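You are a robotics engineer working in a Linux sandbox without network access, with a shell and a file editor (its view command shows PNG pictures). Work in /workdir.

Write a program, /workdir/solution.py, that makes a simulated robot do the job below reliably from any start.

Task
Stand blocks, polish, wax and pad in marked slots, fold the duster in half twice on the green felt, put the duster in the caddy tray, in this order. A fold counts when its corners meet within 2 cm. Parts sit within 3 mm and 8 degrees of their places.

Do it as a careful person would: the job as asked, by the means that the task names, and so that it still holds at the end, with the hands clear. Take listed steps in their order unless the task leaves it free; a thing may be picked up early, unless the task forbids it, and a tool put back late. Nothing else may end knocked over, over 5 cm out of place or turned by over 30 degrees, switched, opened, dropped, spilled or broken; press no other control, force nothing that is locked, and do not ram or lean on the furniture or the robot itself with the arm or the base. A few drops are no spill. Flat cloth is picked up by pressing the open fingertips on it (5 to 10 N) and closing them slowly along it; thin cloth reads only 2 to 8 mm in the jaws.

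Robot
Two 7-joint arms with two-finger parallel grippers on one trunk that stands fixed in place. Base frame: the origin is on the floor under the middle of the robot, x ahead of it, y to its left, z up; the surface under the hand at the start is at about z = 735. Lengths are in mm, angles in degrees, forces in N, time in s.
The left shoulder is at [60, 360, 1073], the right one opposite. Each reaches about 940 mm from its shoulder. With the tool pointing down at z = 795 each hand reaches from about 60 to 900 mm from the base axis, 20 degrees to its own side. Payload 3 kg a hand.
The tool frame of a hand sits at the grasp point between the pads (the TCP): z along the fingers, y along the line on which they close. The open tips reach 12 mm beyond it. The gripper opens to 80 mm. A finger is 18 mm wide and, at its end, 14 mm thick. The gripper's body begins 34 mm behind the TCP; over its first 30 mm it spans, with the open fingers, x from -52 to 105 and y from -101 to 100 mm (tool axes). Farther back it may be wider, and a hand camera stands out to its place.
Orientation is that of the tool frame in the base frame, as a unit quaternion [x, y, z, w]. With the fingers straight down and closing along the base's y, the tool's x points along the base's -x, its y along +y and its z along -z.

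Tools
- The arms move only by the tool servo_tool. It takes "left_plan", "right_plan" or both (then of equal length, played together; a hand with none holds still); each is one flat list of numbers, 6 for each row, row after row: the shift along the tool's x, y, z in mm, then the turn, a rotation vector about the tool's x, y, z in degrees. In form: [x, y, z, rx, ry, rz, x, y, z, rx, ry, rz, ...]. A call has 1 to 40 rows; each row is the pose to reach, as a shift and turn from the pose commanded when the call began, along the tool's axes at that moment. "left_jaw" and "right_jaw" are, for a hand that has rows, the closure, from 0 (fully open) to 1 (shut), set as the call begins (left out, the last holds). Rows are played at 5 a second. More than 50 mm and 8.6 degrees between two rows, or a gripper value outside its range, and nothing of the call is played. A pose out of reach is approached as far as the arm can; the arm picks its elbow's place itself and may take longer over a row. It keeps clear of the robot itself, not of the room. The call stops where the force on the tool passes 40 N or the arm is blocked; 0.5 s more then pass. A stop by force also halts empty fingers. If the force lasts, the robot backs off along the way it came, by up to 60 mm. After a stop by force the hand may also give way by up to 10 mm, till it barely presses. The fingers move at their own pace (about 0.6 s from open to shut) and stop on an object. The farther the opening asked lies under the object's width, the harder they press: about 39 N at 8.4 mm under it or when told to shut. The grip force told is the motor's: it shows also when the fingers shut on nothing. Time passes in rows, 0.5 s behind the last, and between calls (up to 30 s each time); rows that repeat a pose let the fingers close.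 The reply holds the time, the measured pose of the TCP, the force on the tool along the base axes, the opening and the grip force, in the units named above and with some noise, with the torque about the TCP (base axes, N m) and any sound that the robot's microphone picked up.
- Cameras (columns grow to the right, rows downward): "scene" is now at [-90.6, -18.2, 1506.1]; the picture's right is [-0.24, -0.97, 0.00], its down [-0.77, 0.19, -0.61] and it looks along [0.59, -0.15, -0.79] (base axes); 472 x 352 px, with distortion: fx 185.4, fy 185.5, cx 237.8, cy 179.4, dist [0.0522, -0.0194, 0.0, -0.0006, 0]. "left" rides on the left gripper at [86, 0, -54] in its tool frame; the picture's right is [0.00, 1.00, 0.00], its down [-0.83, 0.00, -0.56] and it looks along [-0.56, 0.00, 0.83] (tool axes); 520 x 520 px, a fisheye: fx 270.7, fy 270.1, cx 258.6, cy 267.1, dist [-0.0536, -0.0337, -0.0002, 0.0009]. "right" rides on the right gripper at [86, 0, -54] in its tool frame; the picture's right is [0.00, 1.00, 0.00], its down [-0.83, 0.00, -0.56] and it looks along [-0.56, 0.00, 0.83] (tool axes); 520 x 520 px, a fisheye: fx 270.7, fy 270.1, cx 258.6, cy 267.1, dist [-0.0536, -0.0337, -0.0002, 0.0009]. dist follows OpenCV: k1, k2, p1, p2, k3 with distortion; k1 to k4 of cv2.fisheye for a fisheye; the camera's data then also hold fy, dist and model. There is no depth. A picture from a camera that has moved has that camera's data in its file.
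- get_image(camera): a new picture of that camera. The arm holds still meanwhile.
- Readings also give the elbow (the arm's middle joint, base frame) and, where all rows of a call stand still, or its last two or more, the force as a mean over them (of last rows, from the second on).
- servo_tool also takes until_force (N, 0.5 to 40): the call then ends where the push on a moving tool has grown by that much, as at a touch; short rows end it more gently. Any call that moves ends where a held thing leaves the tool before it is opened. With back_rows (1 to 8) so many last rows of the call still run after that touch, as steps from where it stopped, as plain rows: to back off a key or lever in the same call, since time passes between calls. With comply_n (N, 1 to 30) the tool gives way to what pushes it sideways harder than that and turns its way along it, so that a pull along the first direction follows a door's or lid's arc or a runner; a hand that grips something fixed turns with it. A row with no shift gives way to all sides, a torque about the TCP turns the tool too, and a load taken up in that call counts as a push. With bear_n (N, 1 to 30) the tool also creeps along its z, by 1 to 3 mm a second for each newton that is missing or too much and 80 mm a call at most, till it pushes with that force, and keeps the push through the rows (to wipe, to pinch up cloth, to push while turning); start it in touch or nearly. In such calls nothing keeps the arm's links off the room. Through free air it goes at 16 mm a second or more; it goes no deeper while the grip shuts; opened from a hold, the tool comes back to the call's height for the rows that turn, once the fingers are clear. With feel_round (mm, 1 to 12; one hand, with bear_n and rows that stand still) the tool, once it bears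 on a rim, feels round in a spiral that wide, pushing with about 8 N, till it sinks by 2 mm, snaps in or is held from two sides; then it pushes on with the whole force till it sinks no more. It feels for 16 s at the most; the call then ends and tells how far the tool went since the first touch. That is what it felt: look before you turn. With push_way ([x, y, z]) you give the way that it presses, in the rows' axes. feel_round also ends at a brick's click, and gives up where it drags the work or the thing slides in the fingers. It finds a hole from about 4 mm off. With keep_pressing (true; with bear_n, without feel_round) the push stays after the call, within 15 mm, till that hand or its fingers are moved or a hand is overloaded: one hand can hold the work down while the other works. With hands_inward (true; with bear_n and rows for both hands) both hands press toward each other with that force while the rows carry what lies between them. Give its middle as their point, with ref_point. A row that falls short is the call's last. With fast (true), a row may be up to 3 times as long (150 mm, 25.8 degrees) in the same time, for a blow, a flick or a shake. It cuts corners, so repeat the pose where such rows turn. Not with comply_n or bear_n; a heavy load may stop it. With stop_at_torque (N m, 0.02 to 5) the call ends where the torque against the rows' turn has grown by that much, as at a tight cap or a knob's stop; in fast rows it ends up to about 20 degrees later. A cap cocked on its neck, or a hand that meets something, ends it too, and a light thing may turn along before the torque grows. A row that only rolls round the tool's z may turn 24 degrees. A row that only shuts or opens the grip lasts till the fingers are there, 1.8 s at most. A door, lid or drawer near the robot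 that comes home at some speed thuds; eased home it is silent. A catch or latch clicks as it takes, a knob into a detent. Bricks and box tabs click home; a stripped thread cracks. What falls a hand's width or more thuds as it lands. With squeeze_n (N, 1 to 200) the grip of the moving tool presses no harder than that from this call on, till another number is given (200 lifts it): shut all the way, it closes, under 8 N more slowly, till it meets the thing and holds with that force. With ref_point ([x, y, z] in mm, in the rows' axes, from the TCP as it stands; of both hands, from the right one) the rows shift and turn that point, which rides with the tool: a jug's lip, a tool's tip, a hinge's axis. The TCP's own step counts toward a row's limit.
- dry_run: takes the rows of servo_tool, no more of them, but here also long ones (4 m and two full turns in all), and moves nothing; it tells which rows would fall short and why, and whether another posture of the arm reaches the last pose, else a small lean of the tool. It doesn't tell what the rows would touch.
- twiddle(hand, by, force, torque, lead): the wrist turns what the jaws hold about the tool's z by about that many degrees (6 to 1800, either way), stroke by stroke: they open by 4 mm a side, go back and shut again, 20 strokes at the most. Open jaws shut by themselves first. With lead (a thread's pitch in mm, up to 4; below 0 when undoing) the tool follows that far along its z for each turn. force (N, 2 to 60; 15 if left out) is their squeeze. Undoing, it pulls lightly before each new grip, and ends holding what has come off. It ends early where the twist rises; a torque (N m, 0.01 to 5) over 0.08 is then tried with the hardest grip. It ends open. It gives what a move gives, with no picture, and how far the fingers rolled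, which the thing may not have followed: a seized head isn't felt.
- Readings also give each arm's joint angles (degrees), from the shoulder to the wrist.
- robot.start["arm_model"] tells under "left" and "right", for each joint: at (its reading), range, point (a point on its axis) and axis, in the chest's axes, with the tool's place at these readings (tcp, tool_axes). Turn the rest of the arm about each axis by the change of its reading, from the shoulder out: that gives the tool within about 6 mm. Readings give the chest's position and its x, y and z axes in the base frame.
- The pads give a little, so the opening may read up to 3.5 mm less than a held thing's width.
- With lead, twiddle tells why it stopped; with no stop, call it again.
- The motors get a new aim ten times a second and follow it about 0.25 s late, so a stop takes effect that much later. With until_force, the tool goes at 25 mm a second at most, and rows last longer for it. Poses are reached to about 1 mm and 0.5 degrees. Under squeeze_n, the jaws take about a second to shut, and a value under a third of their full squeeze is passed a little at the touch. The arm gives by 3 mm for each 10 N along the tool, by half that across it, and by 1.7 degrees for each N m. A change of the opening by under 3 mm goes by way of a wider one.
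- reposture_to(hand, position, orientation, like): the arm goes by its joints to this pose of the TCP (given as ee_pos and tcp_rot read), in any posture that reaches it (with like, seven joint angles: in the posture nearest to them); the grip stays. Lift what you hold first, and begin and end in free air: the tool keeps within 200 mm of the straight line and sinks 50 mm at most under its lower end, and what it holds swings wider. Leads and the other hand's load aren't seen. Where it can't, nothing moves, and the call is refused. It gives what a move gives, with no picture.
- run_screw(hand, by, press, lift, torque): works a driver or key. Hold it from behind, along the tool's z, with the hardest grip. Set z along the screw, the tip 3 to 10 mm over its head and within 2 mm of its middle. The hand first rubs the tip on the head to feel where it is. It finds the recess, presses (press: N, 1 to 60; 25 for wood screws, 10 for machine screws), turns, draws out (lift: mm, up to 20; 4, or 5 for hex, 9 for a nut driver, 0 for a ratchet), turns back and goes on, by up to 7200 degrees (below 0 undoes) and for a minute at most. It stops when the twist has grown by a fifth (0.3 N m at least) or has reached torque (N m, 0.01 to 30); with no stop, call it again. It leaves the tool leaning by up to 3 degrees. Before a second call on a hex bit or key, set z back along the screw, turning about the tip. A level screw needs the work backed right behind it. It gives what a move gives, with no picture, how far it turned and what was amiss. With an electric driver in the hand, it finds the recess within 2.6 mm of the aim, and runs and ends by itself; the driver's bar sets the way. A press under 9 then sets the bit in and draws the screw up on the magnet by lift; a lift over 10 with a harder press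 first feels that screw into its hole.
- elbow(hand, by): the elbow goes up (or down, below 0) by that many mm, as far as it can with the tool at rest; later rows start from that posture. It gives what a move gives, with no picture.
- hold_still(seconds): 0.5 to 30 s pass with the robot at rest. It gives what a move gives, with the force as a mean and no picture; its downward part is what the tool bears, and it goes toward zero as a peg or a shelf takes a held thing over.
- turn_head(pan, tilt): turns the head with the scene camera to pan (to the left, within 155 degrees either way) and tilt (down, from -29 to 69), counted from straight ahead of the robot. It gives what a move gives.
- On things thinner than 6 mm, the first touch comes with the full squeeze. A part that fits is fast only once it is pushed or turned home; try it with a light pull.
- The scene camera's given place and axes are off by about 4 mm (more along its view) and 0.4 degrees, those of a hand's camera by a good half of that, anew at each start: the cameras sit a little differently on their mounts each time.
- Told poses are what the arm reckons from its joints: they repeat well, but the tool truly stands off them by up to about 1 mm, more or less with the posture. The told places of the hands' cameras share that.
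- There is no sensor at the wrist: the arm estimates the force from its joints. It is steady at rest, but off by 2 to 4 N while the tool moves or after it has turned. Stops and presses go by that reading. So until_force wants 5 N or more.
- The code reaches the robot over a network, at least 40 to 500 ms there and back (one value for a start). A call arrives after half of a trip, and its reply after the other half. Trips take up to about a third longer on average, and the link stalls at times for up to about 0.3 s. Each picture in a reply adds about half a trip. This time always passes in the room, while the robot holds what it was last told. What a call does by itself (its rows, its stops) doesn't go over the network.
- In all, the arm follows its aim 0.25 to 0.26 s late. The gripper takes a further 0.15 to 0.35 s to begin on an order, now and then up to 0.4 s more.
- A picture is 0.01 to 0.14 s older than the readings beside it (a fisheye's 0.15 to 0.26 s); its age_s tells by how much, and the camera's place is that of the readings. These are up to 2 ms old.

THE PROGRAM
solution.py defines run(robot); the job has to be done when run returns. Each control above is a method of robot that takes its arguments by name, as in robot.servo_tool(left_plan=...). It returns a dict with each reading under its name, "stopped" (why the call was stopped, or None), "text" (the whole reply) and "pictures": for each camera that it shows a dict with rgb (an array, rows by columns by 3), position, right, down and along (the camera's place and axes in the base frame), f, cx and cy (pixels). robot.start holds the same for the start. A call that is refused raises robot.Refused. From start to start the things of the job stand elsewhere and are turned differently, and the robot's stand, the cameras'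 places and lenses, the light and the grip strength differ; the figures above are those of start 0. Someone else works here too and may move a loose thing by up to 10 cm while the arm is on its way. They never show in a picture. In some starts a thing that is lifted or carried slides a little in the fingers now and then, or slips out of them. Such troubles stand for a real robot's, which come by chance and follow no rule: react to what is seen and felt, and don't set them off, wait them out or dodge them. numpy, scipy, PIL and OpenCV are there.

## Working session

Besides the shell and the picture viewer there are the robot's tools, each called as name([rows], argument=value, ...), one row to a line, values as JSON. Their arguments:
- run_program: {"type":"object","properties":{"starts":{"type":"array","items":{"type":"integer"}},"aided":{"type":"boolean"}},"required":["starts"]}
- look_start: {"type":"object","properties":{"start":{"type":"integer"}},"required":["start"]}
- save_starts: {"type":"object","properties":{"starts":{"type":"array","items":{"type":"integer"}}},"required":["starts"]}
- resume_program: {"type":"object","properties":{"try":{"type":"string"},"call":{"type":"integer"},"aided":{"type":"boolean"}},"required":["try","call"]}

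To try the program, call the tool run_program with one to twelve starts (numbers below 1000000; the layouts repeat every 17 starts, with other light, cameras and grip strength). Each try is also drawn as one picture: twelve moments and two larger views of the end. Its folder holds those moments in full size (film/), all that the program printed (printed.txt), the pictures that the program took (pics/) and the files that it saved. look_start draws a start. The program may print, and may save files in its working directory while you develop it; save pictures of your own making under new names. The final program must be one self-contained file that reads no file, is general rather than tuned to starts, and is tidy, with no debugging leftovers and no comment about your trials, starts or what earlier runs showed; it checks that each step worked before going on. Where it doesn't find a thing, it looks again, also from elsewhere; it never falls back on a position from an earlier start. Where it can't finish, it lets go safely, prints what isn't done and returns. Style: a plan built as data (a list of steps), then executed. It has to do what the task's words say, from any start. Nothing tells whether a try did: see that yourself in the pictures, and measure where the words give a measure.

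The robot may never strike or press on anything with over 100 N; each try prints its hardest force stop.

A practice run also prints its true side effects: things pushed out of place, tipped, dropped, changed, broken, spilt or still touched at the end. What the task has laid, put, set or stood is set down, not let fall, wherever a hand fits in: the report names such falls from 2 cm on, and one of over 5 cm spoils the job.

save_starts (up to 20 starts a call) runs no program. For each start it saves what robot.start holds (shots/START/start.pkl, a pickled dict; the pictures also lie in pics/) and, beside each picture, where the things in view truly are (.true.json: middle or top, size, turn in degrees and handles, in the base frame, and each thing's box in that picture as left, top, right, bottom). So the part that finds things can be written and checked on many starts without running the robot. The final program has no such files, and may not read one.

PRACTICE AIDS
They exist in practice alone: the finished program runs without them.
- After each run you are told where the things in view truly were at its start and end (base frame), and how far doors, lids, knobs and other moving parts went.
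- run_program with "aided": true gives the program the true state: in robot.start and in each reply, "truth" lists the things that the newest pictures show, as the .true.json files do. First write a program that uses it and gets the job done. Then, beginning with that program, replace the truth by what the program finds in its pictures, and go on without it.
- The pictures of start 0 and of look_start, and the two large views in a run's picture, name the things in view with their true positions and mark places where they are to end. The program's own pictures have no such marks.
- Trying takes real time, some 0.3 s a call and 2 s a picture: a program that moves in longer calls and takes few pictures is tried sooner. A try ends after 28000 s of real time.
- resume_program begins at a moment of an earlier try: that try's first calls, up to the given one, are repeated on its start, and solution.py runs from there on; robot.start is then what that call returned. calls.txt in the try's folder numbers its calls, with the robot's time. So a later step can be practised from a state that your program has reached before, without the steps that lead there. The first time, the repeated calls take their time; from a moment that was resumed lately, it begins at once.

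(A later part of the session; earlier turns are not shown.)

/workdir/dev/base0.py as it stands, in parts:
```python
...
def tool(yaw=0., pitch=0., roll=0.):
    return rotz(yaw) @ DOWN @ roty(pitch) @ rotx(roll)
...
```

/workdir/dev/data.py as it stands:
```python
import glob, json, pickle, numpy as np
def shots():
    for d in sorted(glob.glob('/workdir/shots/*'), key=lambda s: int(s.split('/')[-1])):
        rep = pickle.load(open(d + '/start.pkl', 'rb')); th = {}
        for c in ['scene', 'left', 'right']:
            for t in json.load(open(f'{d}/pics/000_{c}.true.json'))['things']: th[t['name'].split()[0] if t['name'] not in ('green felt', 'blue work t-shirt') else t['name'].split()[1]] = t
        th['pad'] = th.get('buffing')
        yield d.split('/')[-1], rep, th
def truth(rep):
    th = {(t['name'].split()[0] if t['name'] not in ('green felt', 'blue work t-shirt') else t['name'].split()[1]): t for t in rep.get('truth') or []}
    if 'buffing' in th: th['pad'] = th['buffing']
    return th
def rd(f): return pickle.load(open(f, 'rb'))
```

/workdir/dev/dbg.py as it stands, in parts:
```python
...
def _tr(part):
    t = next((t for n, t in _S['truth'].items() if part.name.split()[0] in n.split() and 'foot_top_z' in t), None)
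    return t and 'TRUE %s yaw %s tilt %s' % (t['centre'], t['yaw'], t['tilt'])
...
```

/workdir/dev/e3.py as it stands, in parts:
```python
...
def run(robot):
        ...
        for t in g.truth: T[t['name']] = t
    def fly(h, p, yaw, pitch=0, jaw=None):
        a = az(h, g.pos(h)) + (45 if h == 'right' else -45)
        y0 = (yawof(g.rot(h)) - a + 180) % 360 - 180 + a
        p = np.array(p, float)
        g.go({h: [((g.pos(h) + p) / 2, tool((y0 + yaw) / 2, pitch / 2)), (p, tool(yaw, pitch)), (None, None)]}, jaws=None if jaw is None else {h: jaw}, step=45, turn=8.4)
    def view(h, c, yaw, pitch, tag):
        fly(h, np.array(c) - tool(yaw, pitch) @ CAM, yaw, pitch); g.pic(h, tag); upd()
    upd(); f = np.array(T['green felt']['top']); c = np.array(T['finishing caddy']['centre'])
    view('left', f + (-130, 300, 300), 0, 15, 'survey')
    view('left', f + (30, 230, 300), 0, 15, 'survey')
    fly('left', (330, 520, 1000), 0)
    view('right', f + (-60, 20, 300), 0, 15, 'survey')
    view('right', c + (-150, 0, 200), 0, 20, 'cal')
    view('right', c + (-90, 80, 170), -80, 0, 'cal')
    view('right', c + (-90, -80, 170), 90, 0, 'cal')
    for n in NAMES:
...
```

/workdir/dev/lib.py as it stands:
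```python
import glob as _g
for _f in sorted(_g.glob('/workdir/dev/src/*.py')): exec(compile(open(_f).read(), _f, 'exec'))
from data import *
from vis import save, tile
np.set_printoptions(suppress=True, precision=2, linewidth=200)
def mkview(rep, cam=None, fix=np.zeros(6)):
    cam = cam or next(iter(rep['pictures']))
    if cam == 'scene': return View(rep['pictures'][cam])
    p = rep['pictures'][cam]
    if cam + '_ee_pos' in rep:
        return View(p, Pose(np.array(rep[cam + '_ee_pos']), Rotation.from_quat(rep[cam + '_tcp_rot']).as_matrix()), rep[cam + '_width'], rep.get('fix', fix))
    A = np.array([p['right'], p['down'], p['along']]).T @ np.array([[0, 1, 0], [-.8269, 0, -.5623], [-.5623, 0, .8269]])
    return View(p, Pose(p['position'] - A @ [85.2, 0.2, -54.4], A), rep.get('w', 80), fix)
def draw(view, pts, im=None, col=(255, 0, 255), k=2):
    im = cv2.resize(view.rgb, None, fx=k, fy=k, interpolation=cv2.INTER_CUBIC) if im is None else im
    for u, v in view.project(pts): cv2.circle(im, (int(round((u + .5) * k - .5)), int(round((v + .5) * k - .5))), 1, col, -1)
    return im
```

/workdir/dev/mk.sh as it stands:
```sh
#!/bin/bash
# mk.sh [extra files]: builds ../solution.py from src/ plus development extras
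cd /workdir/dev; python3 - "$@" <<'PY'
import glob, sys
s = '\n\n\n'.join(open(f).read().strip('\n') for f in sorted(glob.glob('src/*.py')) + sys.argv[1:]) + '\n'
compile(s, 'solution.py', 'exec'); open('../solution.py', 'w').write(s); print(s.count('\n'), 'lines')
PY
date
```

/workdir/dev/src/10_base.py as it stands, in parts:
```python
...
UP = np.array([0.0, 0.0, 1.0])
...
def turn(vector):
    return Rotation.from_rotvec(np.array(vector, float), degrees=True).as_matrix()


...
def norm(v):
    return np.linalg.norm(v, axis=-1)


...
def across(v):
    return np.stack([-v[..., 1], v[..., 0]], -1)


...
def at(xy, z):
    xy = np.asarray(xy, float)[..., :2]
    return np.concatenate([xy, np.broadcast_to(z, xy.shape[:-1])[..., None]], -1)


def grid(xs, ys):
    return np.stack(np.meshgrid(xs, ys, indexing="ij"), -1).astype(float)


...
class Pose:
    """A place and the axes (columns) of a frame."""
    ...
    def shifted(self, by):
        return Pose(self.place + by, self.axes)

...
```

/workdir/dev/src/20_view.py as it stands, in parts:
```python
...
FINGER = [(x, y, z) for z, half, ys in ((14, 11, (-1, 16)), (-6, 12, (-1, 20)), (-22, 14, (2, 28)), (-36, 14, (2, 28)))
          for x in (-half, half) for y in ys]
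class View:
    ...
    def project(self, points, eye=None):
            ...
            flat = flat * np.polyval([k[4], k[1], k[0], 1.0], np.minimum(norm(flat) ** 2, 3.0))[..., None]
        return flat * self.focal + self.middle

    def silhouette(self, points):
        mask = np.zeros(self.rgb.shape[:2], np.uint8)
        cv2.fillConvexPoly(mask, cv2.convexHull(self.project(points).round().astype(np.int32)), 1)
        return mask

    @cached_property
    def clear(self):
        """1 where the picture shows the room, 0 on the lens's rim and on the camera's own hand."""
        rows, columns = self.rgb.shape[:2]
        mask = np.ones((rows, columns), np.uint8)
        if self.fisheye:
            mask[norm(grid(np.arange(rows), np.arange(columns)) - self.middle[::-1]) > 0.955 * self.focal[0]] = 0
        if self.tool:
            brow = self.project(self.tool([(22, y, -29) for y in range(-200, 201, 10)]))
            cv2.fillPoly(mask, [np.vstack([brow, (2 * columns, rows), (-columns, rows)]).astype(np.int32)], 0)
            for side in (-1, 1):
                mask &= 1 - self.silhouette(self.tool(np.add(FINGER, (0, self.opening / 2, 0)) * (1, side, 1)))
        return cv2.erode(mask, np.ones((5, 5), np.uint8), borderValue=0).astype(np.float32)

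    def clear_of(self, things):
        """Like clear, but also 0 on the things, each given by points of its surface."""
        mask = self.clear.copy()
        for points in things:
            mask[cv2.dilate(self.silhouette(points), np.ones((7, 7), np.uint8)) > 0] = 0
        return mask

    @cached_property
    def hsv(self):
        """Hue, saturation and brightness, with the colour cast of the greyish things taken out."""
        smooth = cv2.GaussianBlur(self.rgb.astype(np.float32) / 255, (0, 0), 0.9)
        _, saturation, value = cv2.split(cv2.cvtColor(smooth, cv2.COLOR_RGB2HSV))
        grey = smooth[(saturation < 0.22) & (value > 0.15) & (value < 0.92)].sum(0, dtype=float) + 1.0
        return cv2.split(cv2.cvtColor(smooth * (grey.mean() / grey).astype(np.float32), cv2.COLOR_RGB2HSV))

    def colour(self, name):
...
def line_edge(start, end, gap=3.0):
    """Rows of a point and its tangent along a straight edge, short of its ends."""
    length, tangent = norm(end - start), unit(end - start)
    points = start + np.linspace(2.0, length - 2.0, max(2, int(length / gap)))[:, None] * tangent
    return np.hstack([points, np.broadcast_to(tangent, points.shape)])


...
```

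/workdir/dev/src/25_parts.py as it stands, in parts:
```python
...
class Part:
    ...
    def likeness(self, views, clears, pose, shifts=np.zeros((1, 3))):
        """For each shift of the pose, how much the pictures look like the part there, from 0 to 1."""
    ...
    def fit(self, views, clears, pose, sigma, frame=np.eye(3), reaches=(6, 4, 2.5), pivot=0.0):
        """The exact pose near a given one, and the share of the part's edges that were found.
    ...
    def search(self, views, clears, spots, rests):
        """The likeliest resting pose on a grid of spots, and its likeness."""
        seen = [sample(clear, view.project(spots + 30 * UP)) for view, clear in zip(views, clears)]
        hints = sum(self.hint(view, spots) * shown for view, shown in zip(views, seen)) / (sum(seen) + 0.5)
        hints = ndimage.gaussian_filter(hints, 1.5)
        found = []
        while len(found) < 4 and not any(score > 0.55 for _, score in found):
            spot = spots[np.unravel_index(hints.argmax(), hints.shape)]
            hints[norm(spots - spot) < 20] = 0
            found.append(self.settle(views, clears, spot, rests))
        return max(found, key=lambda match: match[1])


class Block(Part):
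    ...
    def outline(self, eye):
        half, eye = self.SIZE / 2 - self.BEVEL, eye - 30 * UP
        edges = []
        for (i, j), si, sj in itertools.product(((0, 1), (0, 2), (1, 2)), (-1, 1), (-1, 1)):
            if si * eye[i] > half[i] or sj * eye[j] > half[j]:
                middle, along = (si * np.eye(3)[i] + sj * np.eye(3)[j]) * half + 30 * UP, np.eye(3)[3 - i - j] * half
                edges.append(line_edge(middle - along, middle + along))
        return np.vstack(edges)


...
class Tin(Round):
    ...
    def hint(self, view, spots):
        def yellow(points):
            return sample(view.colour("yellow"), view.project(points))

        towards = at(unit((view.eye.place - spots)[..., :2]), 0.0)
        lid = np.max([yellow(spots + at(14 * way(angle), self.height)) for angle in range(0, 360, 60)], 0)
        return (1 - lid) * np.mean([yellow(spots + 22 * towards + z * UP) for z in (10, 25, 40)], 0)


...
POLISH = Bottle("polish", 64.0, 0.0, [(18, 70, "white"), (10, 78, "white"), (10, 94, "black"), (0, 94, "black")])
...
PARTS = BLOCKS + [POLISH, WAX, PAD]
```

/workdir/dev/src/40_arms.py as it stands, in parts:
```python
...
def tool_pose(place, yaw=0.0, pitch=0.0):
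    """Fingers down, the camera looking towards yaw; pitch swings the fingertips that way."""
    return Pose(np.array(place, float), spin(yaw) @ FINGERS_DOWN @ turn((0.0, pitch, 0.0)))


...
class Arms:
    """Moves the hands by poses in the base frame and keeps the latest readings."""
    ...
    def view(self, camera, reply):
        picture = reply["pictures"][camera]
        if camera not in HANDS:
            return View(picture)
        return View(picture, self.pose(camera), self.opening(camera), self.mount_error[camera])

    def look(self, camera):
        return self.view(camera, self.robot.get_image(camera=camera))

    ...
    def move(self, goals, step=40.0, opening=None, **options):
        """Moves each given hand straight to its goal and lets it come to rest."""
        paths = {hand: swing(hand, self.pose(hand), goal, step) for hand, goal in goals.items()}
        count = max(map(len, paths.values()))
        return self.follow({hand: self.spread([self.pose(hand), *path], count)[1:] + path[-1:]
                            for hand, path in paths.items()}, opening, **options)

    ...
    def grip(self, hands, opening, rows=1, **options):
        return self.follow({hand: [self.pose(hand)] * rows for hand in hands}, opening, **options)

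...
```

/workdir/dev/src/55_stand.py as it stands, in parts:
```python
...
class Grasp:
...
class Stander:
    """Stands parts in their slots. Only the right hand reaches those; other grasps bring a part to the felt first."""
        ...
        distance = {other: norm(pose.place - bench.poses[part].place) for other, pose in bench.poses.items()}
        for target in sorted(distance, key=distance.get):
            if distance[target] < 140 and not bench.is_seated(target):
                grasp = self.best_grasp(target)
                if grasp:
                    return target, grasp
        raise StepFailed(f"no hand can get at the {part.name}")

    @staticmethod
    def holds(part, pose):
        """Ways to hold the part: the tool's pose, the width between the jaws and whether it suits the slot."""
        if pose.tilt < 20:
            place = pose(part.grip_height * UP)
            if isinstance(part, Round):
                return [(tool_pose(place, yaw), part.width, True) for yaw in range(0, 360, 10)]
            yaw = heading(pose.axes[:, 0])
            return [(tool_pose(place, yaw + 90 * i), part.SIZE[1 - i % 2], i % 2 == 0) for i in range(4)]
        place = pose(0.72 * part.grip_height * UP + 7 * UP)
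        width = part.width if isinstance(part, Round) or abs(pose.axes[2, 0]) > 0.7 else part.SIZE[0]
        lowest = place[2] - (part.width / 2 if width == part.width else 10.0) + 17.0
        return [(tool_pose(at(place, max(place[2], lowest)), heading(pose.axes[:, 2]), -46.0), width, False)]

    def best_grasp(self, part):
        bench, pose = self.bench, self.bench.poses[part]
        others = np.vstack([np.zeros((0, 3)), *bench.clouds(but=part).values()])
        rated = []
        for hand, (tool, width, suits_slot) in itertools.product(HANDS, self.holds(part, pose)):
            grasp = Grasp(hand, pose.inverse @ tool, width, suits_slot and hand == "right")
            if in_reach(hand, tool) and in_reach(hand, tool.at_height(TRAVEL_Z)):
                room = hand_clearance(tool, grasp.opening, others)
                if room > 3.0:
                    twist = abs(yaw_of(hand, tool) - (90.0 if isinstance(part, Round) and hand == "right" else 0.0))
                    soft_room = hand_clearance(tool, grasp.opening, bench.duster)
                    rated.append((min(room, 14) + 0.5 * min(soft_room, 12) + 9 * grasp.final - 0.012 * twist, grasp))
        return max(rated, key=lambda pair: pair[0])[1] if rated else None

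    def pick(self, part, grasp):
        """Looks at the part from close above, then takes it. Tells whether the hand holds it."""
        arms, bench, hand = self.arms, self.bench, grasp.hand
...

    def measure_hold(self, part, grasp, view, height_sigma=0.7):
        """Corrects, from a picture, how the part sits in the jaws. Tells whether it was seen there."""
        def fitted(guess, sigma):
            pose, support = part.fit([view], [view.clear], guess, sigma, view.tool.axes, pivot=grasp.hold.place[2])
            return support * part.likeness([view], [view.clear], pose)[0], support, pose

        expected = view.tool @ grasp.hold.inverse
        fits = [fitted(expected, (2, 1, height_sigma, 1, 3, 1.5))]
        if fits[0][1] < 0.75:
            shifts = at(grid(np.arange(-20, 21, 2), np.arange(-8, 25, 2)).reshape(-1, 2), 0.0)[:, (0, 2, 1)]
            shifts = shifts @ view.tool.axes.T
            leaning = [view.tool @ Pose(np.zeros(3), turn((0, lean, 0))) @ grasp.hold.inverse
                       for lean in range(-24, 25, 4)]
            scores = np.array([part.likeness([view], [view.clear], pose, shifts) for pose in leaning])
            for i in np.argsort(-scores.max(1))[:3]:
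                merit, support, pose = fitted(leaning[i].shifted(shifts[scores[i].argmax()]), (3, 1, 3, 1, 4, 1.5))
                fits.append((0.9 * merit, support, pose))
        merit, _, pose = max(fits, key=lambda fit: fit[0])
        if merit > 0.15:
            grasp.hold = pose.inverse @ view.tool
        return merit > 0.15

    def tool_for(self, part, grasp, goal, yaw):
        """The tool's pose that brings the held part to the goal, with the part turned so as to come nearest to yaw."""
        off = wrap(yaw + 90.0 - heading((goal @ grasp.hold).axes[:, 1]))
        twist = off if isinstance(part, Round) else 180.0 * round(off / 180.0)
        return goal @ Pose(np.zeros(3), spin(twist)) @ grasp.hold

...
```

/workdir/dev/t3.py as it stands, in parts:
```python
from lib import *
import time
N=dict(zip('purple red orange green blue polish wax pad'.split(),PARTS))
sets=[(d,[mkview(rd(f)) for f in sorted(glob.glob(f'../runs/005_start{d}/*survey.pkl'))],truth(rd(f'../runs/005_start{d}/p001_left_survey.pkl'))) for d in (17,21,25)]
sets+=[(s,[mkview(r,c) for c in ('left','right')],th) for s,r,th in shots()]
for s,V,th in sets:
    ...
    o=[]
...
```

View /tmp/a.png

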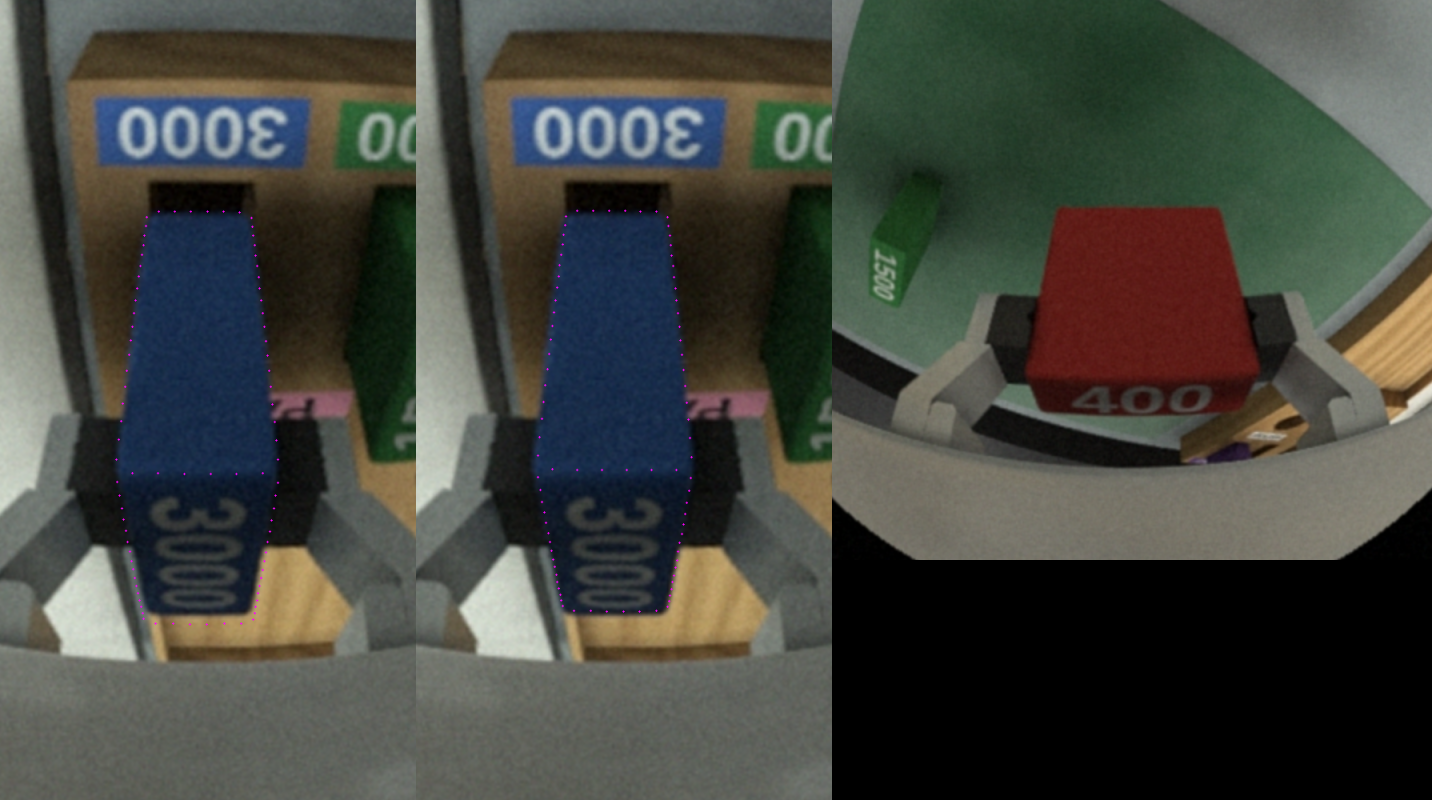

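```bash
cd /workdir/dev; python3 - <<'E'
import re
p='src/25_parts.py'; s=open(p).read()
s=s.replace("edges.append(line_edge(middle - along, middle + along))","edges.append(line_edge(middle - along, middle + along, norm(along) / 7))")
s=s.replace('''        return (1 - lid) * np.mean([yellow(spots + 22 * towards + z * UP) for z in (10, 25, 40)], 0)''','''        beside = np.mean([yellow(spots + at(side * across(towards), 25.0)) for side in (-32, 32)]
                         + [yellow(spots + 36 * towards)], 0)
        return (1 - lid) * (1 - beside) * np.mean([yellow(spots + 22 * towards + z * UP) for z in (8, 22, 36)], 0)''')
s=s.replace("while len(found) < 4 and","while len(found) < (4 if len(rests[-1][1]) > 1 else 12) and")
open(p,'w').write(s)
E
python3 t3.py | cut -c1-200; ls ../runs/00[56]*/ | grep -c sight; ls ../runs/005_start17 | head -30
```

```text
17 pur 2/0 0.65 | red 3/1 0.64 | ora 2/1 0.64 | gre 3/0 0.56 | blu 3/2 0.60 | pol 5/0 0.57 | wax 2/0 0.69 | pad 4/0 0.65 1.5
21 pur 2/2 0.70 | red 1/2 0.65 | ora 1/1 0.66 | gre 2/0 0.49 | blu 1/0 0.70 | pol 1/0 0.60 | wax 1/0 0.57 | pad 2/0 0.73 1.7
25 pur 3/0 0.64 | red 2/4 0.52 | ora 3/1 0.61 | gre 1/1 0.64 | blu 3/0 0.66 | pol 3/0 0.56 | wax 2/0 0.67 | pad 3/0 0.69 1.7
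0 pur 2/1 0.67 | red 2/2 0.66 | ora 2/1 0.62 | gre 3/5 0.49 | blu 1/0 0.72 | pol 2/0 0.67 | wax 398/0 0.14!! | pad 2/0 0.73 1.6
1 pur 2/1 0.69 | red 3/1 0.56 | ora 5/3 0.46 | gre 3/3 0.46 | blu 3/0 0.65 | pol 2/0 0.63 | wax 2/0 0.52 | pad 2/0 0.48 1.8
2 pur 5/0 0.68 | red 3/3 0.55 | ora 4/1 0.63 | gre 2/1 0.60 | blu 2/1 0.59 | pol 2/0 0.55 | wax 411/0 0.18!! | pad 4/0 0.66 1.2
3 pur 5/1 0.63 | red 49/62 0.08!! | ora 6/0 0.73 | gre 1/1 0.46 | blu 32/33 0.12!! | pol 4/0 0.73 | wax 4/0 0.69 | pad 5/0 0.72 1.6
4 pur 2/0 0.59 | red 2/4 0.53 | ora 3/0 0.55 | gre 379/27 0.05!! | blu 2/1 0.57 | pol 2/0 0.44 | wax 1/0 0.47 | pad 2/0 0.62 1.9
5 pur 2/1 0.69 | red 6/9 0.66 | ora 3/2 0.63 | gre 15/1 0.29!! | blu 3/2 0.60 | pol 3/0 0.64 | wax 1/0 0.65 | pad 2/0 0.63 1.3
6 pur 2/1 0.64 | red 3/0 0.66 | ora 4/1 0.69 | gre 6/2 0.38 | blu 4/0 0.67 | pol 4/0 0.61 | wax 2/0 0.52 | pad 4/0 0.79 1.3
7 pur 5/0 0.63 | red 4/1 0.72 | ora 2/0 0.57 | gre 2/1 0.57 | blu 4/1 0.70 | pol 2/0 0.53 | wax 3/0 0.58 | pad 4/0 0.65 1.3
8 pur 3/0 0.63 | red 2/1 0.66 | ora 2/1 0.66 | gre 3/0 0.66 | blu 4/0 0.63 | pol 3/0 0.53 | wax 2/0 0.58 | pad 3/0 0.69 1.1
9 pur 2/0 0.67 | red 2/2 0.66 | ora 3/2 0.57 | gre 3/0 0.57 | blu 3/3 0.58 | pol 2/0 0.42 | wax 3/0 0.72 | pad 4/0 0.69 1.1
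10 pur 2/0 0.54 | red 2/4 0.70 | ora 1/1 0.58 | gre 2/1 0.56 | blu 2/1 0.69 | pol 2/0 0.56 | wax 1/0 0.53 | pad 2/0 0.71 1.3
11 pur 4/1 0.74 | red 3/2 0.42 | ora 1/3 0.65 | gre 5/1 0.69 | blu 4/0 0.68 | pol 4/0 0.53 | wax 2/0 0.58 | pad 198/0 0.07!! 1.6
12 pur 3/0 0.68 | red 3/1 0.68 | ora 418/22 0.02!! | gre 296/7 0.12!! | blu 4/1 0.65 | pol 3/0 0.76 | wax 313/0 0.18!! | pad 2/0 0.53 1.9
13 pur 5/1 0.59 | red 2/3 0.65 | ora 7/2 0.56 | gre 2/0 0.58 | blu 5/0 0.65 | pol 4/0 0.61 | wax 3/0 0.57 | pad 3/0 0.70 1.2
14 pur 2/1 0.60 | red 1/8 0.50 | ora 2/1 0.27 | gre 3/1 0.36 | blu 1/1 0.72 | pol 4/0 0.54 | wax 3/0 0.57 | pad 3/0 0.14 2.0
15 pur 2/1 0.71 | red 3/1 0.54 | ora 3/0 0.65 | gre 1/2 0.55 | blu 2/2 0.62 | pol 1/0 0.67 | wax 307/0 0.16!! | pad 2/0 0.67 1.9
16 pur 3/1 0.66 | red 2/0 0.56 | ora 3/1 0.42 | gre 3/2 0.53 | blu 3/2 0.60 | pol 3/0 0.73 | wax 2/0 0.44 | pad 2/0 0.69 1.7
32
calls.txt
film
film.png
p001_left_survey.pkl
p002_left_survey.pkl
p003_right_survey.pkl
p004_right_cal.pkl
p005_right_cal.pkl
p006_right_cal.pkl
p007_right_hover_purple.pkl
p008_right_low_purple.pkl
p009_right_held_purple.pkl
p010_right_done_purple.pkl
p011_right_hover_orange.pkl
p012_right_low_orange.pkl
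p013_right_held_orange.pkl
p014_right_done_orange.pkl
p015_right_hover_green.pkl
p016_right_low_green.pkl
p017_right_held_green.pkl
p018_right_done_green.pkl
p019_right_hover_polish.pkl
p020_right_low_polish.pkl
p021_right_held_polish.pkl
p022_right_done_polish.pkl
p023_right_hover_wax.pkl
p024_right_low_wax.pkl
p025_right_held_wax.pkl
p026_right_done_wax.pkl
p027_right_hover_buffing.pkl
```

```bash
cd /workdir/dev; python3 - <<'E'
p='src/55_stand.py'; s=open(p).read()
a=s.index("    def measure_hold("); b=s.index("    def tool_for(")
s=s[:a]+'''    @staticmethod
    def measure_hold(part, grasp, view):
        """Corrects, from a picture, how the part sits in the jaws. Tells whether it was seen there."""
        def fitted(guess, sigma):
            pose, support = part.fit([view], [view.clear], guess, sigma, view.tool.axes, (4, 3, 2.5),
                                     grasp.hold.place[2])
            return support * part.likeness([view], [view.clear], pose)[0], pose

        fits = [fitted(view.tool @ grasp.hold.inverse, (1.5, 1, 0.5, 1, 2, 1.5))]
        if fits[0][0] < 0.7:
            shifts = at(grid(np.arange(-16, 17, 1.5), np.arange(-9, 25, 1.5)).reshape(-1, 2), 0.0)[:, (0, 2, 1)]
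            shifts, leans = shifts @ view.tool.axes.T, np.arange(-24, 25, 3)
            leaning = [view.tool @ Pose(np.zeros(3), turn((0, lean, 0))) @ grasp.hold.inverse for lean in leans]
            scores = np.array([part.likeness([view], [view.clear], pose, shifts) for pose in leaning])
            for i in {len(leans) // 2, *np.argsort(-scores.max(1))[:4]}:
                merit, pose = fitted(leaning[i].shifted(shifts[scores[i].argmax()]), (2, 1, 2, 1, 3, 1.5))
                fits.append((merit * (0.82 - abs(leans[i]) / 120), pose))
        merit, pose = max(fits, key=lambda fit: fit[0])
        if merit > 0.12:
            grasp.hold = pose.inverse @ view.tool
        return merit > 0.12

'''+s[b:]
open(p,'w').write(s)
E
cat > t6.py <<'E'
from lib import *
import time,sys
N=dict(zip('purple red orange green blue polish wax pad'.split(),PARTS))
for f in sorted(glob.glob(sys.argv[1] if len(sys.argv)>1 else '../runs/006*/*_s[ie][gt]*.pkl')):
    r=rd(f); v=mkview(r); th=truth(r)
    k=min([k for k in N if k in th],key=lambda k:norm(v.tool.place-th[k]['centre'])); P=N[k]
    if norm(v.tool.place-th[k]['centre'])>50: continue
    o=[]; t=time.time()
    for dz,lean in ((0,0),(-3,0),(-6,0),(-12,0),(0,8),(-5,-14)):
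        g=Grasp('right',tool_pose((0,0,P.grip_height-dz),90*(v.opening>47),lean),0,True)
        ok=Stander.measure_hold(P,g,v); i=g.hold.inverse
        o.append('%4.1f %4.1f %4.1f %5.1f%s'%(*i.place,np.degrees(i.axes[0,2]),'' if ok else '!'))
    print(f[17:24],k[:3],th[k]['tilt'],' | '.join(o),'%.1f'%(time.time()-t))
E
python3 t6.py
```

```text
27/p022 pur 1  2.2  0.0 47.9  -1.7 |  2.6 -0.0 46.9  -1.1 |  2.6 -0.0 46.9  -1.1 |  1.2  0.0 49.1  -0.9 |  2.2  0.1 46.7   0.6 |  0.8 -0.0 50.1  -1.5 0.7
27/p025 pur 0  1.3 -0.1 48.0  -0.3 |  2.0 -0.3 46.3   0.5 |  2.0 -0.3 46.3   0.5 |  6.9 -0.1 53.0  -9.8 |  7.4 -0.4 42.6  -9.9 |  7.0 -0.4 44.1 -11.5 0.7
27/p042 red 1  0.8 -0.1 48.2  -0.4 |  0.2 -0.1 49.5  -1.2 |  0.3 -0.1 49.5  -1.2 | -0.0 -0.1 50.3  -1.7 | -0.1 -0.1 50.4  -1.7 |  0.7 -0.1 48.4  -0.6 0.8
27/p045 red 0  0.7 -0.1 47.9  -0.5 |  1.1 -0.1 47.0  -0.0 |  1.1 -0.1 47.0  -0.0 |  0.3 -0.2 48.8  -1.1 |  0.9 -0.1 47.6  -0.4 |  5.5 -0.2 46.8 -13.5 0.8
27/p062 ora 1 -0.9 -0.1 48.2  -0.3 | -1.2 -0.1 48.9  -0.9 | -1.2 -0.1 48.9  -0.9 | -1.5 -0.1 49.3  -1.4 | -1.1 -0.1 47.9   2.7 | -1.5 -0.1 49.3  -1.4 0.9
27/p075 ora 1  0.9  0.2 47.9  -0.9 |  1.1  0.2 47.4  -0.7 |  1.1  0.2 47.4  -0.7 |  2.7  0.1 49.7 -10.2 |  1.7  0.2 45.9   0.3 |  3.3 -0.0 47.7  -8.5 0.7
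27/p078 ora 1  1.1 -0.1 47.9  -0.8 |  2.3  0.1 45.8  -0.7 |  2.3  0.1 45.9  -0.7 | 10.3 -0.1 49.6 -14.8 |  1.2 -0.0 47.7  -0.7 |  4.7  0.1 44.2  -5.5 0.7
27/p092 gre 1 -0.2 -0.4 47.8  -0.9 |  0.2 -0.5 46.8  -0.3 |  0.2 -0.5 46.8  -0.3 | -0.2 -0.5 50.2  -6.0 |  1.0 -0.5 47.1  -3.7 |  0.6 -0.5 48.0  -4.4 0.7
27/p105 gre 0  1.5 -0.1 48.0  -1.4 |  2.5 -0.1 46.4  -1.5 |  2.5 -0.1 46.4  -1.5 |  1.1 -0.2 50.0  -3.8 |  2.1 -0.1 47.3  -2.0 |  2.4 -0.2 49.6  -7.6 0.7
27/p108 gre 1  1.8 -0.1 47.8  -1.8 |  4.5  0.1 44.1  -3.5 |  4.3  0.1 44.7  -3.8 |  0.7 -0.2 50.6  -3.8 |  4.7 -0.0 43.4  -2.9 |  3.8  0.0 46.1  -4.9 0.8
27/p125 blu 0  0.4 -0.1 47.9  -1.2 |  2.1  0.0 46.2  -3.8 |  0.6 -0.1 47.2  -0.8 |  0.8  0.0 49.8  -6.5 |  1.6 -0.0 47.7  -4.9 |  2.0 -0.0 46.2  -3.7 0.8
27/p128 blu 1  1.8 -0.4 44.4   0.3 |  1.7 -0.4 44.5   0.3 |  1.7 -0.4 44.5   0.3 | -0.7 -1.0 60.0   1.0 |  2.4 -0.4 42.8   1.4 |  4.6 -0.3 44.1  -8.6 0.9
27/p136 blu 1  1.9 -0.5 44.1   0.4 |  1.9 -0.6 44.1   0.4 |  1.9 -0.6 44.1   0.4 | -1.0  0.1 50.9  -3.7 |  2.4 -0.5 42.8   1.2 |  8.1 -0.4 45.2 -19.6 0.9
27/p140 blu 1  0.3 -0.5 47.8  -1.3 |  1.1 -0.5 46.2  -0.4 |  1.1 -0.5 46.2  -0.4 | -0.2 -0.2 60.1   0.9 |  4.0 -0.5 44.3  -6.5 |  8.1 -0.4 43.3 -16.4 0.8
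27/p148 blu 9 -0.1  0.0 39.2  -0.4 | -3.6  0.0 40.9   8.9 | -2.5 -0.2 44.7  -4.3 | -1.1 -0.2 60.4   0.5 | -4.4  0.0 42.5   8.2 | -0.4 -0.1 47.1 -14.5 0.8
27/p158 blu 15 -13.4 -0.6 38.0  22.7 | -13.6 -0.6 38.4  22.7 | -13.9 -0.7 38.9  22.5 | -14.2 -0.7 69.5   1.3 | -14.1 -0.7 39.2  22.4 | -12.4 -0.8 45.5  -3.3 0.8
27/p168 blu 1 -15.2 -0.4 39.6  23.1 | -15.5 -0.4 40.0  23.0 | -15.8 -0.4 40.4  22.9 | -18.1 -0.6 43.7  22.2 | -16.0 -0.5 40.7  22.9 | -13.1 -0.5 45.5  -2.9 0.8
27/p182 blu 1  0.0  0.3 48.0   0.2 | -2.0  0.0 50.9   1.5 |  1.2  0.3 46.5  -1.0 | -0.4  0.2 50.5  -3.5 |  4.2 -0.0 47.0 -11.3 |  4.1  0.0 47.4 -11.7 0.8
27/p185 blu 2  2.1  0.3 44.4   0.2 |  2.1  0.3 44.4   0.2 |  2.0  0.3 44.4   0.2 | -0.8 -0.4 50.9  -3.9 |  6.2  0.2 39.9  -4.9 |  3.4  0.4 43.5  -2.5 0.8
27/p198 pol 0  1.3  0.6 63.8  -0.7 |  2.1  0.6 62.0   0.7 |  2.1  0.6 62.1   0.7 |  1.7  0.6 63.0   0.0 |  2.4  0.6 61.1   1.4 |  1.5  0.6 63.4  -0.3 1.0
27/p201 pol 0  1.9  0.7 63.8  -0.9 |  2.4  0.8 62.2   0.4 |  2.4  0.8 62.3   0.4 |  1.9  0.7 63.7  -0.9 |  2.2  0.7 62.8  -0.1 |  2.2  0.7 63.0  -0.2 1.0
28/p049 pur 1 -1.2 -0.2 46.8  -0.9 | -1.2 -0.2 46.8  -0.9 | -1.2 -0.2 46.8  -1.0 | -2.5 -0.2 50.0  -3.0 | -0.5 -0.2 45.1   0.1 | -1.5 -0.3 47.4  -1.4 0.8
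28/p052 pur 1 -0.4 -0.1 45.0  -0.1 | -0.4 -0.1 45.0  -0.1 | -0.4 -0.1 45.0  -0.1 |  4.6 -0.1 51.4  -9.2 | -0.7 -0.1 45.7  -0.6 | -0.8 -0.1 45.9  -0.7 0.9
28/p066 red 0  2.4  0.3 51.0 -24.0 |  2.5  1.3 50.9 -24.2 |  2.4  0.1 50.9 -23.2 | -4.8  1.8 57.1  -9.6 | -12.9  0.8 56.1   0.6 | -2.6  2.9 53.6  -7.6 0.9
33/p034 pur 1 -1.6  0.7 47.8   0.8 | -1.2  0.8 47.3   0.0 | -1.2  0.8 47.3   0.0 | -2.3  0.7 49.5  -0.2 | -1.6  0.7 48.4  -0.6 | -2.6  0.6 50.5  -2.0 0.7
33/p037 pur 1  0.5  0.5 44.6   0.4 |  0.5  0.5 44.6   0.4 |  0.5  0.5 44.6   0.4 |  5.6  0.6 50.9  -8.8 |  0.1  0.5 45.5  -0.2 | -0.1  0.5 45.1   1.5 0.7
33/p073 red 1  0.0  0.9 48.1  -0.1 | -1.5  1.2 50.8  -0.4 |  0.6  0.9 47.4  -1.0 | -1.1  1.0 49.9   0.0 | -0.6  1.0 49.5  -1.1 |  5.5  1.0 46.6 -14.4 0.7
33/p076 red 1  0.3  0.8 47.9  -0.1 |  1.2  0.8 46.8  -0.7 |  1.2  0.8 46.7  -0.7 | -0.8  0.9 49.6   0.3 |  0.9  0.8 47.4  -1.1 |  0.5  0.8 47.3   0.3 0.8
33/p111 ora 1 -0.7 -0.1 47.9   0.8 |  0.3 -0.1 46.5   0.1 |  0.3 -0.1 46.5   0.1 | -1.8 -0.1 49.6   1.1 | -1.2 -0.1 48.4   1.8 |  2.1 -0.1 46.1  -5.3 0.9
33/p130 ora 0 -0.4  0.6 47.9  -0.4 | -0.4  0.7 48.0  -0.5 | -0.4  0.7 48.0  -0.5 |  1.5  0.9 49.1  -9.0 | -1.9  0.7 48.0   4.8 |  2.6  0.9 48.2 -10.7 0.9
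33/p133 ora 0 -0.6  0.6 47.8  -0.2 | -0.2  0.6 47.0   0.2 | -0.1  0.6 46.9   0.2 |  1.3  0.6 49.1  -8.9 | -2.0  0.7 47.9   5.3 |  1.4  0.7 48.9  -8.8 0.9
33/p150 gre 1  0.2  0.7 48.1  -0.4 |  0.7  0.9 47.9  -1.7 |  0.7  0.9 47.9  -1.7 | -0.5  0.8 49.7  -1.4 |  1.9  1.0 47.6  -5.1 |  1.5  1.1 48.6  -5.8 0.7
33/p153 gre 1  0.4  0.6 48.0  -0.0 |  2.5  0.6 46.3  -3.5 |  1.5  0.9 49.0  -5.7 |  0.0  0.6 49.1  -0.8 |  2.2  0.7 47.1  -4.2 |  8.7  0.6 53.6 -17.7 1.0
33/p166 blu 0 -1.2 -1.1 48.3   0.8 | -1.2 -1.1 48.9  -1.7 | -1.2 -1.1 48.8  -1.7 | -1.7 -1.0 49.4  -2.3 | -1.2 -1.0 47.8   2.5 | -1.3 -1.1 49.0  -1.9 1.4
33/p179 blu 0 -0.5  1.4 47.3  -1.3 | -0.5  1.4 47.3  -1.3 | -0.5  1.4 47.2  -1.3 |  2.3  1.1 48.5 -12.1 |  3.1  1.1 45.0  -8.5 |  3.0  1.2 45.5  -9.0 1.0
33/p182 blu 0  0.0  1.0 45.3   0.2 |  0.0  1.0 45.4   0.2 |  0.0  1.0 45.4   0.2 |  2.0  0.5 48.3 -11.9 |  0.8  1.1 43.7   1.3 |  3.0  1.0 44.7  -8.3 1.3
33/p199 pol 0  0.1 -0.6 63.7   0.3 | -0.2 -0.6 64.5  -0.4 | -0.2 -0.6 64.5  -0.4 | -0.3 -0.6 64.6  -0.6 |  0.3 -0.6 62.9   0.9 |  0.1 -0.6 63.7   0.2 1.8
33/p202 pol 1  0.3 -0.0 63.7   0.2 |  0.1 -0.1 64.2  -0.3 |  0.5  0.0 63.0   0.7 |  0.3 -0.0 63.7   0.2 |  0.4  0.0 63.3   0.5 |  0.3 -0.0 63.6   0.2 1.8
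```

```bash
cd /workdir/dev; python3 - <<'E'
p='src/20_view.py'; s=open(p).read()
a=s.index("    @cached_property\n    def clear("); b=s.index("    def clear_of(")
s=s[:a]+'''    @cached_property
    def field(self):
        """1 in the picture, 0 on the lens's rim and on the body of the camera's own hand."""
        rows, columns = self.rgb.shape[:2]
        mask = np.ones((rows, columns), np.uint8)
        if self.fisheye:
            mask[norm(grid(np.arange(rows), np.arange(columns)) - self.middle[::-1]) > 0.955 * self.focal[0]] = 0
        if self.tool:
            brow = self.project(self.tool([(22, y, -29) for y in range(-200, 201, 10)]))
            cv2.fillPoly(mask, [np.vstack([brow, (2 * columns, rows), (-columns, rows)]).astype(np.int32)], 0)
        return cv2.erode(mask, np.ones((5, 5), np.uint8), borderValue=0).astype(np.float32)

    @cached_property
    def clear(self):
        """Like field, but also 0 on the fingers."""
        mask = self.field.copy()
        for side in (-1, 1) if self.tool else ():
            finger = self.silhouette(self.tool(np.add(FINGER, (0, self.opening / 2, 0)) * (1, side, 1)))
            mask[cv2.dilate(finger, np.ones((5, 5), np.uint8)) > 0] = 0
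        return mask

'''+s[b:]
open(p,'w').write(s)
p='src/55_stand.py'; s=open(p).read()
a=s.index("    def measure_hold("); b=s.index("    def tool_for(")
s=s[:a]+s[a:b].replace('view.clear','view.field').replace('< 0.7:','< 0.9:')+s[b:]
open(p,'w').write(s)
E
python3 t6.py
```

```text
27/p022 pur 1  2.2 -0.1 47.9  -1.6 |  2.4 -0.1 47.2  -1.3 |  2.5 -0.1 47.2  -1.3 |  2.0 -0.0 48.3  -2.0 |  2.4 -0.1 47.3  -1.3 |  2.5 -0.1 47.0  -1.1 1.3
27/p025 pur 0  1.7 -0.1 47.8  -1.6 |  2.6  0.3 45.7  -0.3 |  2.6  0.3 45.7  -0.2 |  1.6 -0.1 48.2  -2.0 |  2.3 -0.4 46.5  -1.0 |  2.2 -0.4 46.8  -1.2 1.1
27/p042 red 1  0.8 -0.2 48.2  -0.4 |  1.3 -0.2 48.0  -1.7 |  1.3 -0.2 48.0  -1.7 |  0.8 -0.4 49.2  -2.5 |  1.3  0.1 47.1   0.1 |  0.9 -0.1 48.0  -0.3 1.1
27/p045 red 0  0.7 -0.0 47.9  -0.5 |  1.4  0.1 47.0  -1.1 |  0.4 -0.2 48.6  -0.9 |  0.4 -0.2 48.6  -0.9 |  1.2  0.1 46.7   0.2 |  1.2  0.0 46.8   0.1 1.1
27/p062 ora 1 -1.3 -0.1 48.9  -0.9 | -1.5 -0.2 49.3  -1.4 | -1.5 -0.2 49.3  -1.3 | -1.5 -0.3 49.3  -1.4 | -1.5  0.0 48.8   0.7 | -1.5 -0.3 49.4  -1.6 1.4
27/p075 ora 1  1.0  0.2 47.8  -0.9 |  1.2  0.2 47.3  -0.6 |  1.2  0.2 47.3  -0.6 |  0.9  0.3 47.9  -1.0 |  1.3  0.2 46.8  -0.3 |  1.3  0.2 47.0  -0.4 1.0
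27/p078 ora 1  1.2 -0.2 47.8  -0.7 |  2.2  0.1 46.3  -0.9 |  2.2  0.1 46.3  -0.9 |  1.4 -0.2 48.0  -2.1 |  2.0  0.1 45.8   0.4 |  2.0  0.1 45.9   0.4 1.1
27/p092 gre 1 -0.3 -0.5 47.9  -1.0 | -0.4 -0.5 48.1  -1.1 | -0.4 -0.5 48.1  -1.1 | -0.6 -0.6 48.7  -1.5 | -0.4 -0.5 48.2  -1.1 | -0.5 -0.5 48.5  -1.4 1.0
27/p105 gre 0  2.1  0.1 47.2  -1.9 |  2.1  0.1 47.2  -1.9 |  2.1  0.1 47.1  -1.9 |  1.7 -0.0 48.2  -2.6 |  2.1  0.1 47.3  -2.0 |  1.9  0.0 47.8  -2.3 1.1
27/p108 gre 1  1.8 -0.2 47.8  -1.8 |  2.6 -0.3 45.9  -0.6 |  2.6 -0.3 45.9  -0.6 |  1.7 -0.3 48.2  -2.3 |  2.5 -0.3 46.2  -0.9 |  2.0 -0.1 47.5  -1.8 1.0
27/p125 blu 0  0.5 -0.2 47.7  -1.2 |  0.7 -0.3 47.2  -0.9 |  0.7 -0.3 47.2  -0.8 |  0.4 -0.2 48.0  -1.4 |  0.8 -0.3 46.8  -0.6 |  0.8 -0.3 46.9  -0.6 1.1
27/p128 blu 1  1.3 -0.2 45.6  -0.2 |  1.3 -0.2 45.6  -0.2 |  1.3 -0.2 45.6  -0.2 |  0.4 -0.3 48.0  -2.1 |  1.2 -0.2 45.5  -0.1 |  1.1 -0.2 46.0  -0.5 1.2
27/p136 blu 1  0.3 -0.0 47.7  -1.7 |  1.2 -0.5 45.8  -0.7 |  1.3 -0.6 45.9  -0.7 |  0.0 -0.4 48.5  -2.4 |  1.3 -0.7 45.6  -0.6 |  8.3 -0.9 47.6  -6.8 1.1
27/p140 blu 1  0.4 -0.6 47.7  -1.4 |  1.2 -0.4 45.8   0.0 |  1.2 -0.5 45.9   0.0 | -0.0 -0.4 47.2   1.3 |  0.8 -0.6 46.7  -0.6 |  0.7 -0.6 46.9  -0.8 1.1
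27/p148 blu 9 -4.8 -0.1 43.1   8.0 | -4.8 -0.0 43.2   8.0 | -5.3 -0.2 44.0   7.6 | -6.9 -0.4 46.4   7.8 | -5.0 -0.1 43.5   7.8 | -5.4 -0.2 44.2   7.5 1.0
27/p158 blu 15 -13.4 -0.6 38.1  22.7 | -13.3 -0.6 38.0  22.7 | -13.6 -0.6 38.7  21.7 | -17.7 -0.2 44.1  21.5 | -13.6 -0.6 38.5  22.6 | -11.3 -0.8 43.3  -1.6 1.5
27/p168 blu 1 -14.3 -0.6 38.6  22.2 | -14.3 -0.6 38.5  22.2 | -15.4 -0.6 39.8  23.0 | -18.2 -0.7 43.7  22.2 | -14.0 -0.6 38.1  22.3 | -11.7 -0.2 42.8  -0.9 1.1
27/p182 blu 1  1.0  0.2 47.0  -1.3 |  1.0  0.2 47.0  -1.3 |  1.0  0.2 47.0  -1.3 |  0.6  0.2 48.0  -2.0 |  1.2  0.2 46.4  -0.9 |  1.1  0.1 46.7  -1.1 1.8
27/p185 blu 2  1.6  0.3 45.6  -0.6 |  1.5  0.4 45.6  -0.6 |  1.6  0.4 45.6  -0.6 |  0.5 -0.1 48.1  -2.2 |  1.3  0.3 46.1  -0.9 |  7.3  0.0 47.8  -6.2 1.2
27/p198 pol 0  1.6  0.7 63.1   0.0 |  2.0  0.6 62.2   0.7 |  2.0  0.6 62.2   0.6 |  1.9  0.6 62.5   0.4 |  2.1  0.6 61.9   0.9 |  2.0  0.6 62.3   0.5 2.1
27/p201 pol 0  2.2  0.7 63.1  -0.1 |  2.5  0.7 62.1   0.6 |  2.5  0.7 62.1   0.6 |  2.4  0.7 62.3   0.4 |  2.5  0.7 61.4   1.2 |  2.5  0.7 62.3   0.4 1.9
28/p049 pur 1 -1.4 -0.2 47.2  -1.2 | -1.4 -0.2 47.2  -1.2 | -1.4 -0.2 47.2  -1.2 | -1.7 -0.4 48.1  -1.8 | -1.6 -0.3 47.8  -1.5 | -1.6 -0.4 47.8  -1.6 1.0
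28/p052 pur 1 -1.0 -0.1 46.5  -1.0 | -1.0 -0.1 46.4  -1.0 | -1.0 -0.1 46.5  -1.0 | -1.5 -0.1 47.5  -1.7 | -1.0 -0.1 46.5  -1.0 | -0.9 -0.1 46.1  -0.8 1.1
28/p066 red 0  2.3  0.6 51.1 -24.1 |  2.4  0.7 51.0 -24.0 |  2.4  0.8 51.0 -23.8 | -5.3  1.2 57.2  -7.3 | -6.5 -0.2 59.5 -10.3 |  2.5  0.7 51.0 -24.2 1.3
33/p034 pur 1 -1.6  0.9 47.8   0.8 | -1.4  0.9 47.7  -0.2 | -1.4  0.9 47.7  -0.2 | -1.7  1.2 48.0   0.7 | -1.4  0.9 47.8  -0.2 | -1.3  1.0 47.5  -0.0 1.1
33/p037 pur 1 -1.5  0.7 47.7   0.9 | -1.1  0.6 46.9   1.4 | -1.1  0.6 47.0   1.3 | -1.7  0.9 48.0   0.8 | -0.8  0.5 46.2   1.8 | -0.5  0.8 47.2  -1.4 1.1
33/p073 red 1  0.0  1.3 48.1  -0.1 | -1.8  1.3 51.4  -0.8 | -0.9  1.2 51.3  -3.7 | -1.6  1.4 51.8  -2.4 | -1.0  1.2 51.4  -3.8 | -1.6  1.4 51.8  -2.4 1.4
33/p076 red 1  0.3  0.9 48.0  -0.1 |  0.8  0.9 47.6  -1.2 |  0.8  0.9 47.6  -1.2 |  0.4  1.1 48.6  -1.8 |  0.7  1.0 48.0  -1.5 |  0.6  1.0 48.1  -1.5 1.4
33/p111 ora 1 -0.6 -0.3 47.9   0.9 | -0.2 -0.3 47.7  -0.5 | -0.2 -0.3 47.7  -0.5 | -0.9 -0.3 48.4   0.6 | -1.0 -0.2 47.8   2.1 | -0.3 -0.2 48.0  -0.7 1.1
33/p130 ora 0 -0.5  0.9 47.9  -0.4 |  0.1  1.0 47.7  -1.7 |  0.1  1.0 47.7  -1.7 |  1.5  0.5 49.1  -9.0 | -1.8  1.0 48.2   3.6 | -3.1  0.1 55.7  -7.3 1.2
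33/p133 ora 0 -0.5  0.7 47.8  -0.3 | -0.4  0.6 47.7  -0.2 | -0.4  0.6 47.6  -0.2 |  5.0  0.5 53.0  -9.9 | -1.9  0.7 48.0   4.2 |  4.4  0.7 53.5  -8.8 1.2
33/p150 gre 1  0.2  1.2 48.0  -0.3 | -1.9  0.7 50.7   1.9 | -1.9  0.4 54.4  -6.1 | -1.9  0.4 54.4  -6.2 | -0.8  1.0 48.3   2.6 |  0.7  1.2 48.2  -1.9 1.1
33/p153 gre 1  0.4  0.7 48.0  -0.0 |  0.4  0.7 48.3  -0.3 |  0.4  0.7 48.3  -0.3 |  7.4  0.1 54.7 -15.7 | -0.3  0.7 48.0   2.6 |  1.8  0.8 48.2  -5.0 1.2
33/p166 blu 0 -1.4 -1.1 48.5   0.6 | -1.9 -1.1 49.2   1.3 | -1.1 -1.1 48.7  -1.6 | -1.5 -1.1 48.6   0.5 | -1.5 -1.1 48.4   0.9 | -1.1 -1.1 48.7  -1.7 1.7
33/p179 blu 0 -0.7  1.4 47.7  -1.5 | -0.7  1.5 47.7  -1.5 | -0.7  1.5 47.7  -1.5 | -3.8  0.7 55.5  -7.2 | -2.5  1.4 48.1   4.0 | -3.4  0.8 54.4  -6.4 1.1
33/p182 blu 0 -0.5  0.8 46.7  -0.8 | -0.5  0.8 46.7  -0.8 | -0.5  0.8 46.6  -0.8 | -1.0  1.0 47.9  -1.7 | -0.6  0.9 46.9  -1.0 | -0.6  0.9 47.0  -1.0 1.2
33/p199 pol 0  0.2 -0.6 63.5   0.4 |  0.2 -0.6 63.3   0.6 |  0.2 -0.6 63.3   0.6 |  0.2 -0.6 63.5   0.4 |  0.1 -0.6 63.4   0.6 |  0.2 -0.6 63.6   0.3 1.8
33/p202 pol 1  0.5 -0.0 63.4   0.4 |  0.5  0.0 63.1   0.7 |  0.5  0.0 63.1   0.6 |  0.5  0.0 63.3   0.5 |  0.3  0.0 63.3   0.6 |  0.5  0.0 63.3   0.5 1.9
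```

```bash
cd /workdir/dev; cat > x_e.py <<'E'
def run(robot):
    arms = Arms(robot); h='right'
    def rep(tag):
        arms.look(h); r=arms.readings
        print(tag, r['right_ee_pos'], r['right_width'], r['right_grip_force'], r['right_contact_force'], _tr(POLISH), _S['truth']['finishing caddy']['centre'])
    rep('start')
    arms.grip([h], 44); rep('open44')
    arms.grip([h], 44, rows=5); rep('wait')
    arms.move({h: arms.pose(h).shifted(10*UP)}, 20.); rep('up10')
    arms.grip([h], 60); rep('open60')
    arms.move({h: arms.pose(h).shifted(10*UP)}, 20.); rep('up20')
    arms.grip([h], 80); rep('open80')
    arms.move({h: arms.pose(h).shifted(50*UP)}, 20.); rep('up70')
E
./mk.sh dbg.py x_e.py
```

```text
1331 lines
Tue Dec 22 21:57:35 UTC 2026
```

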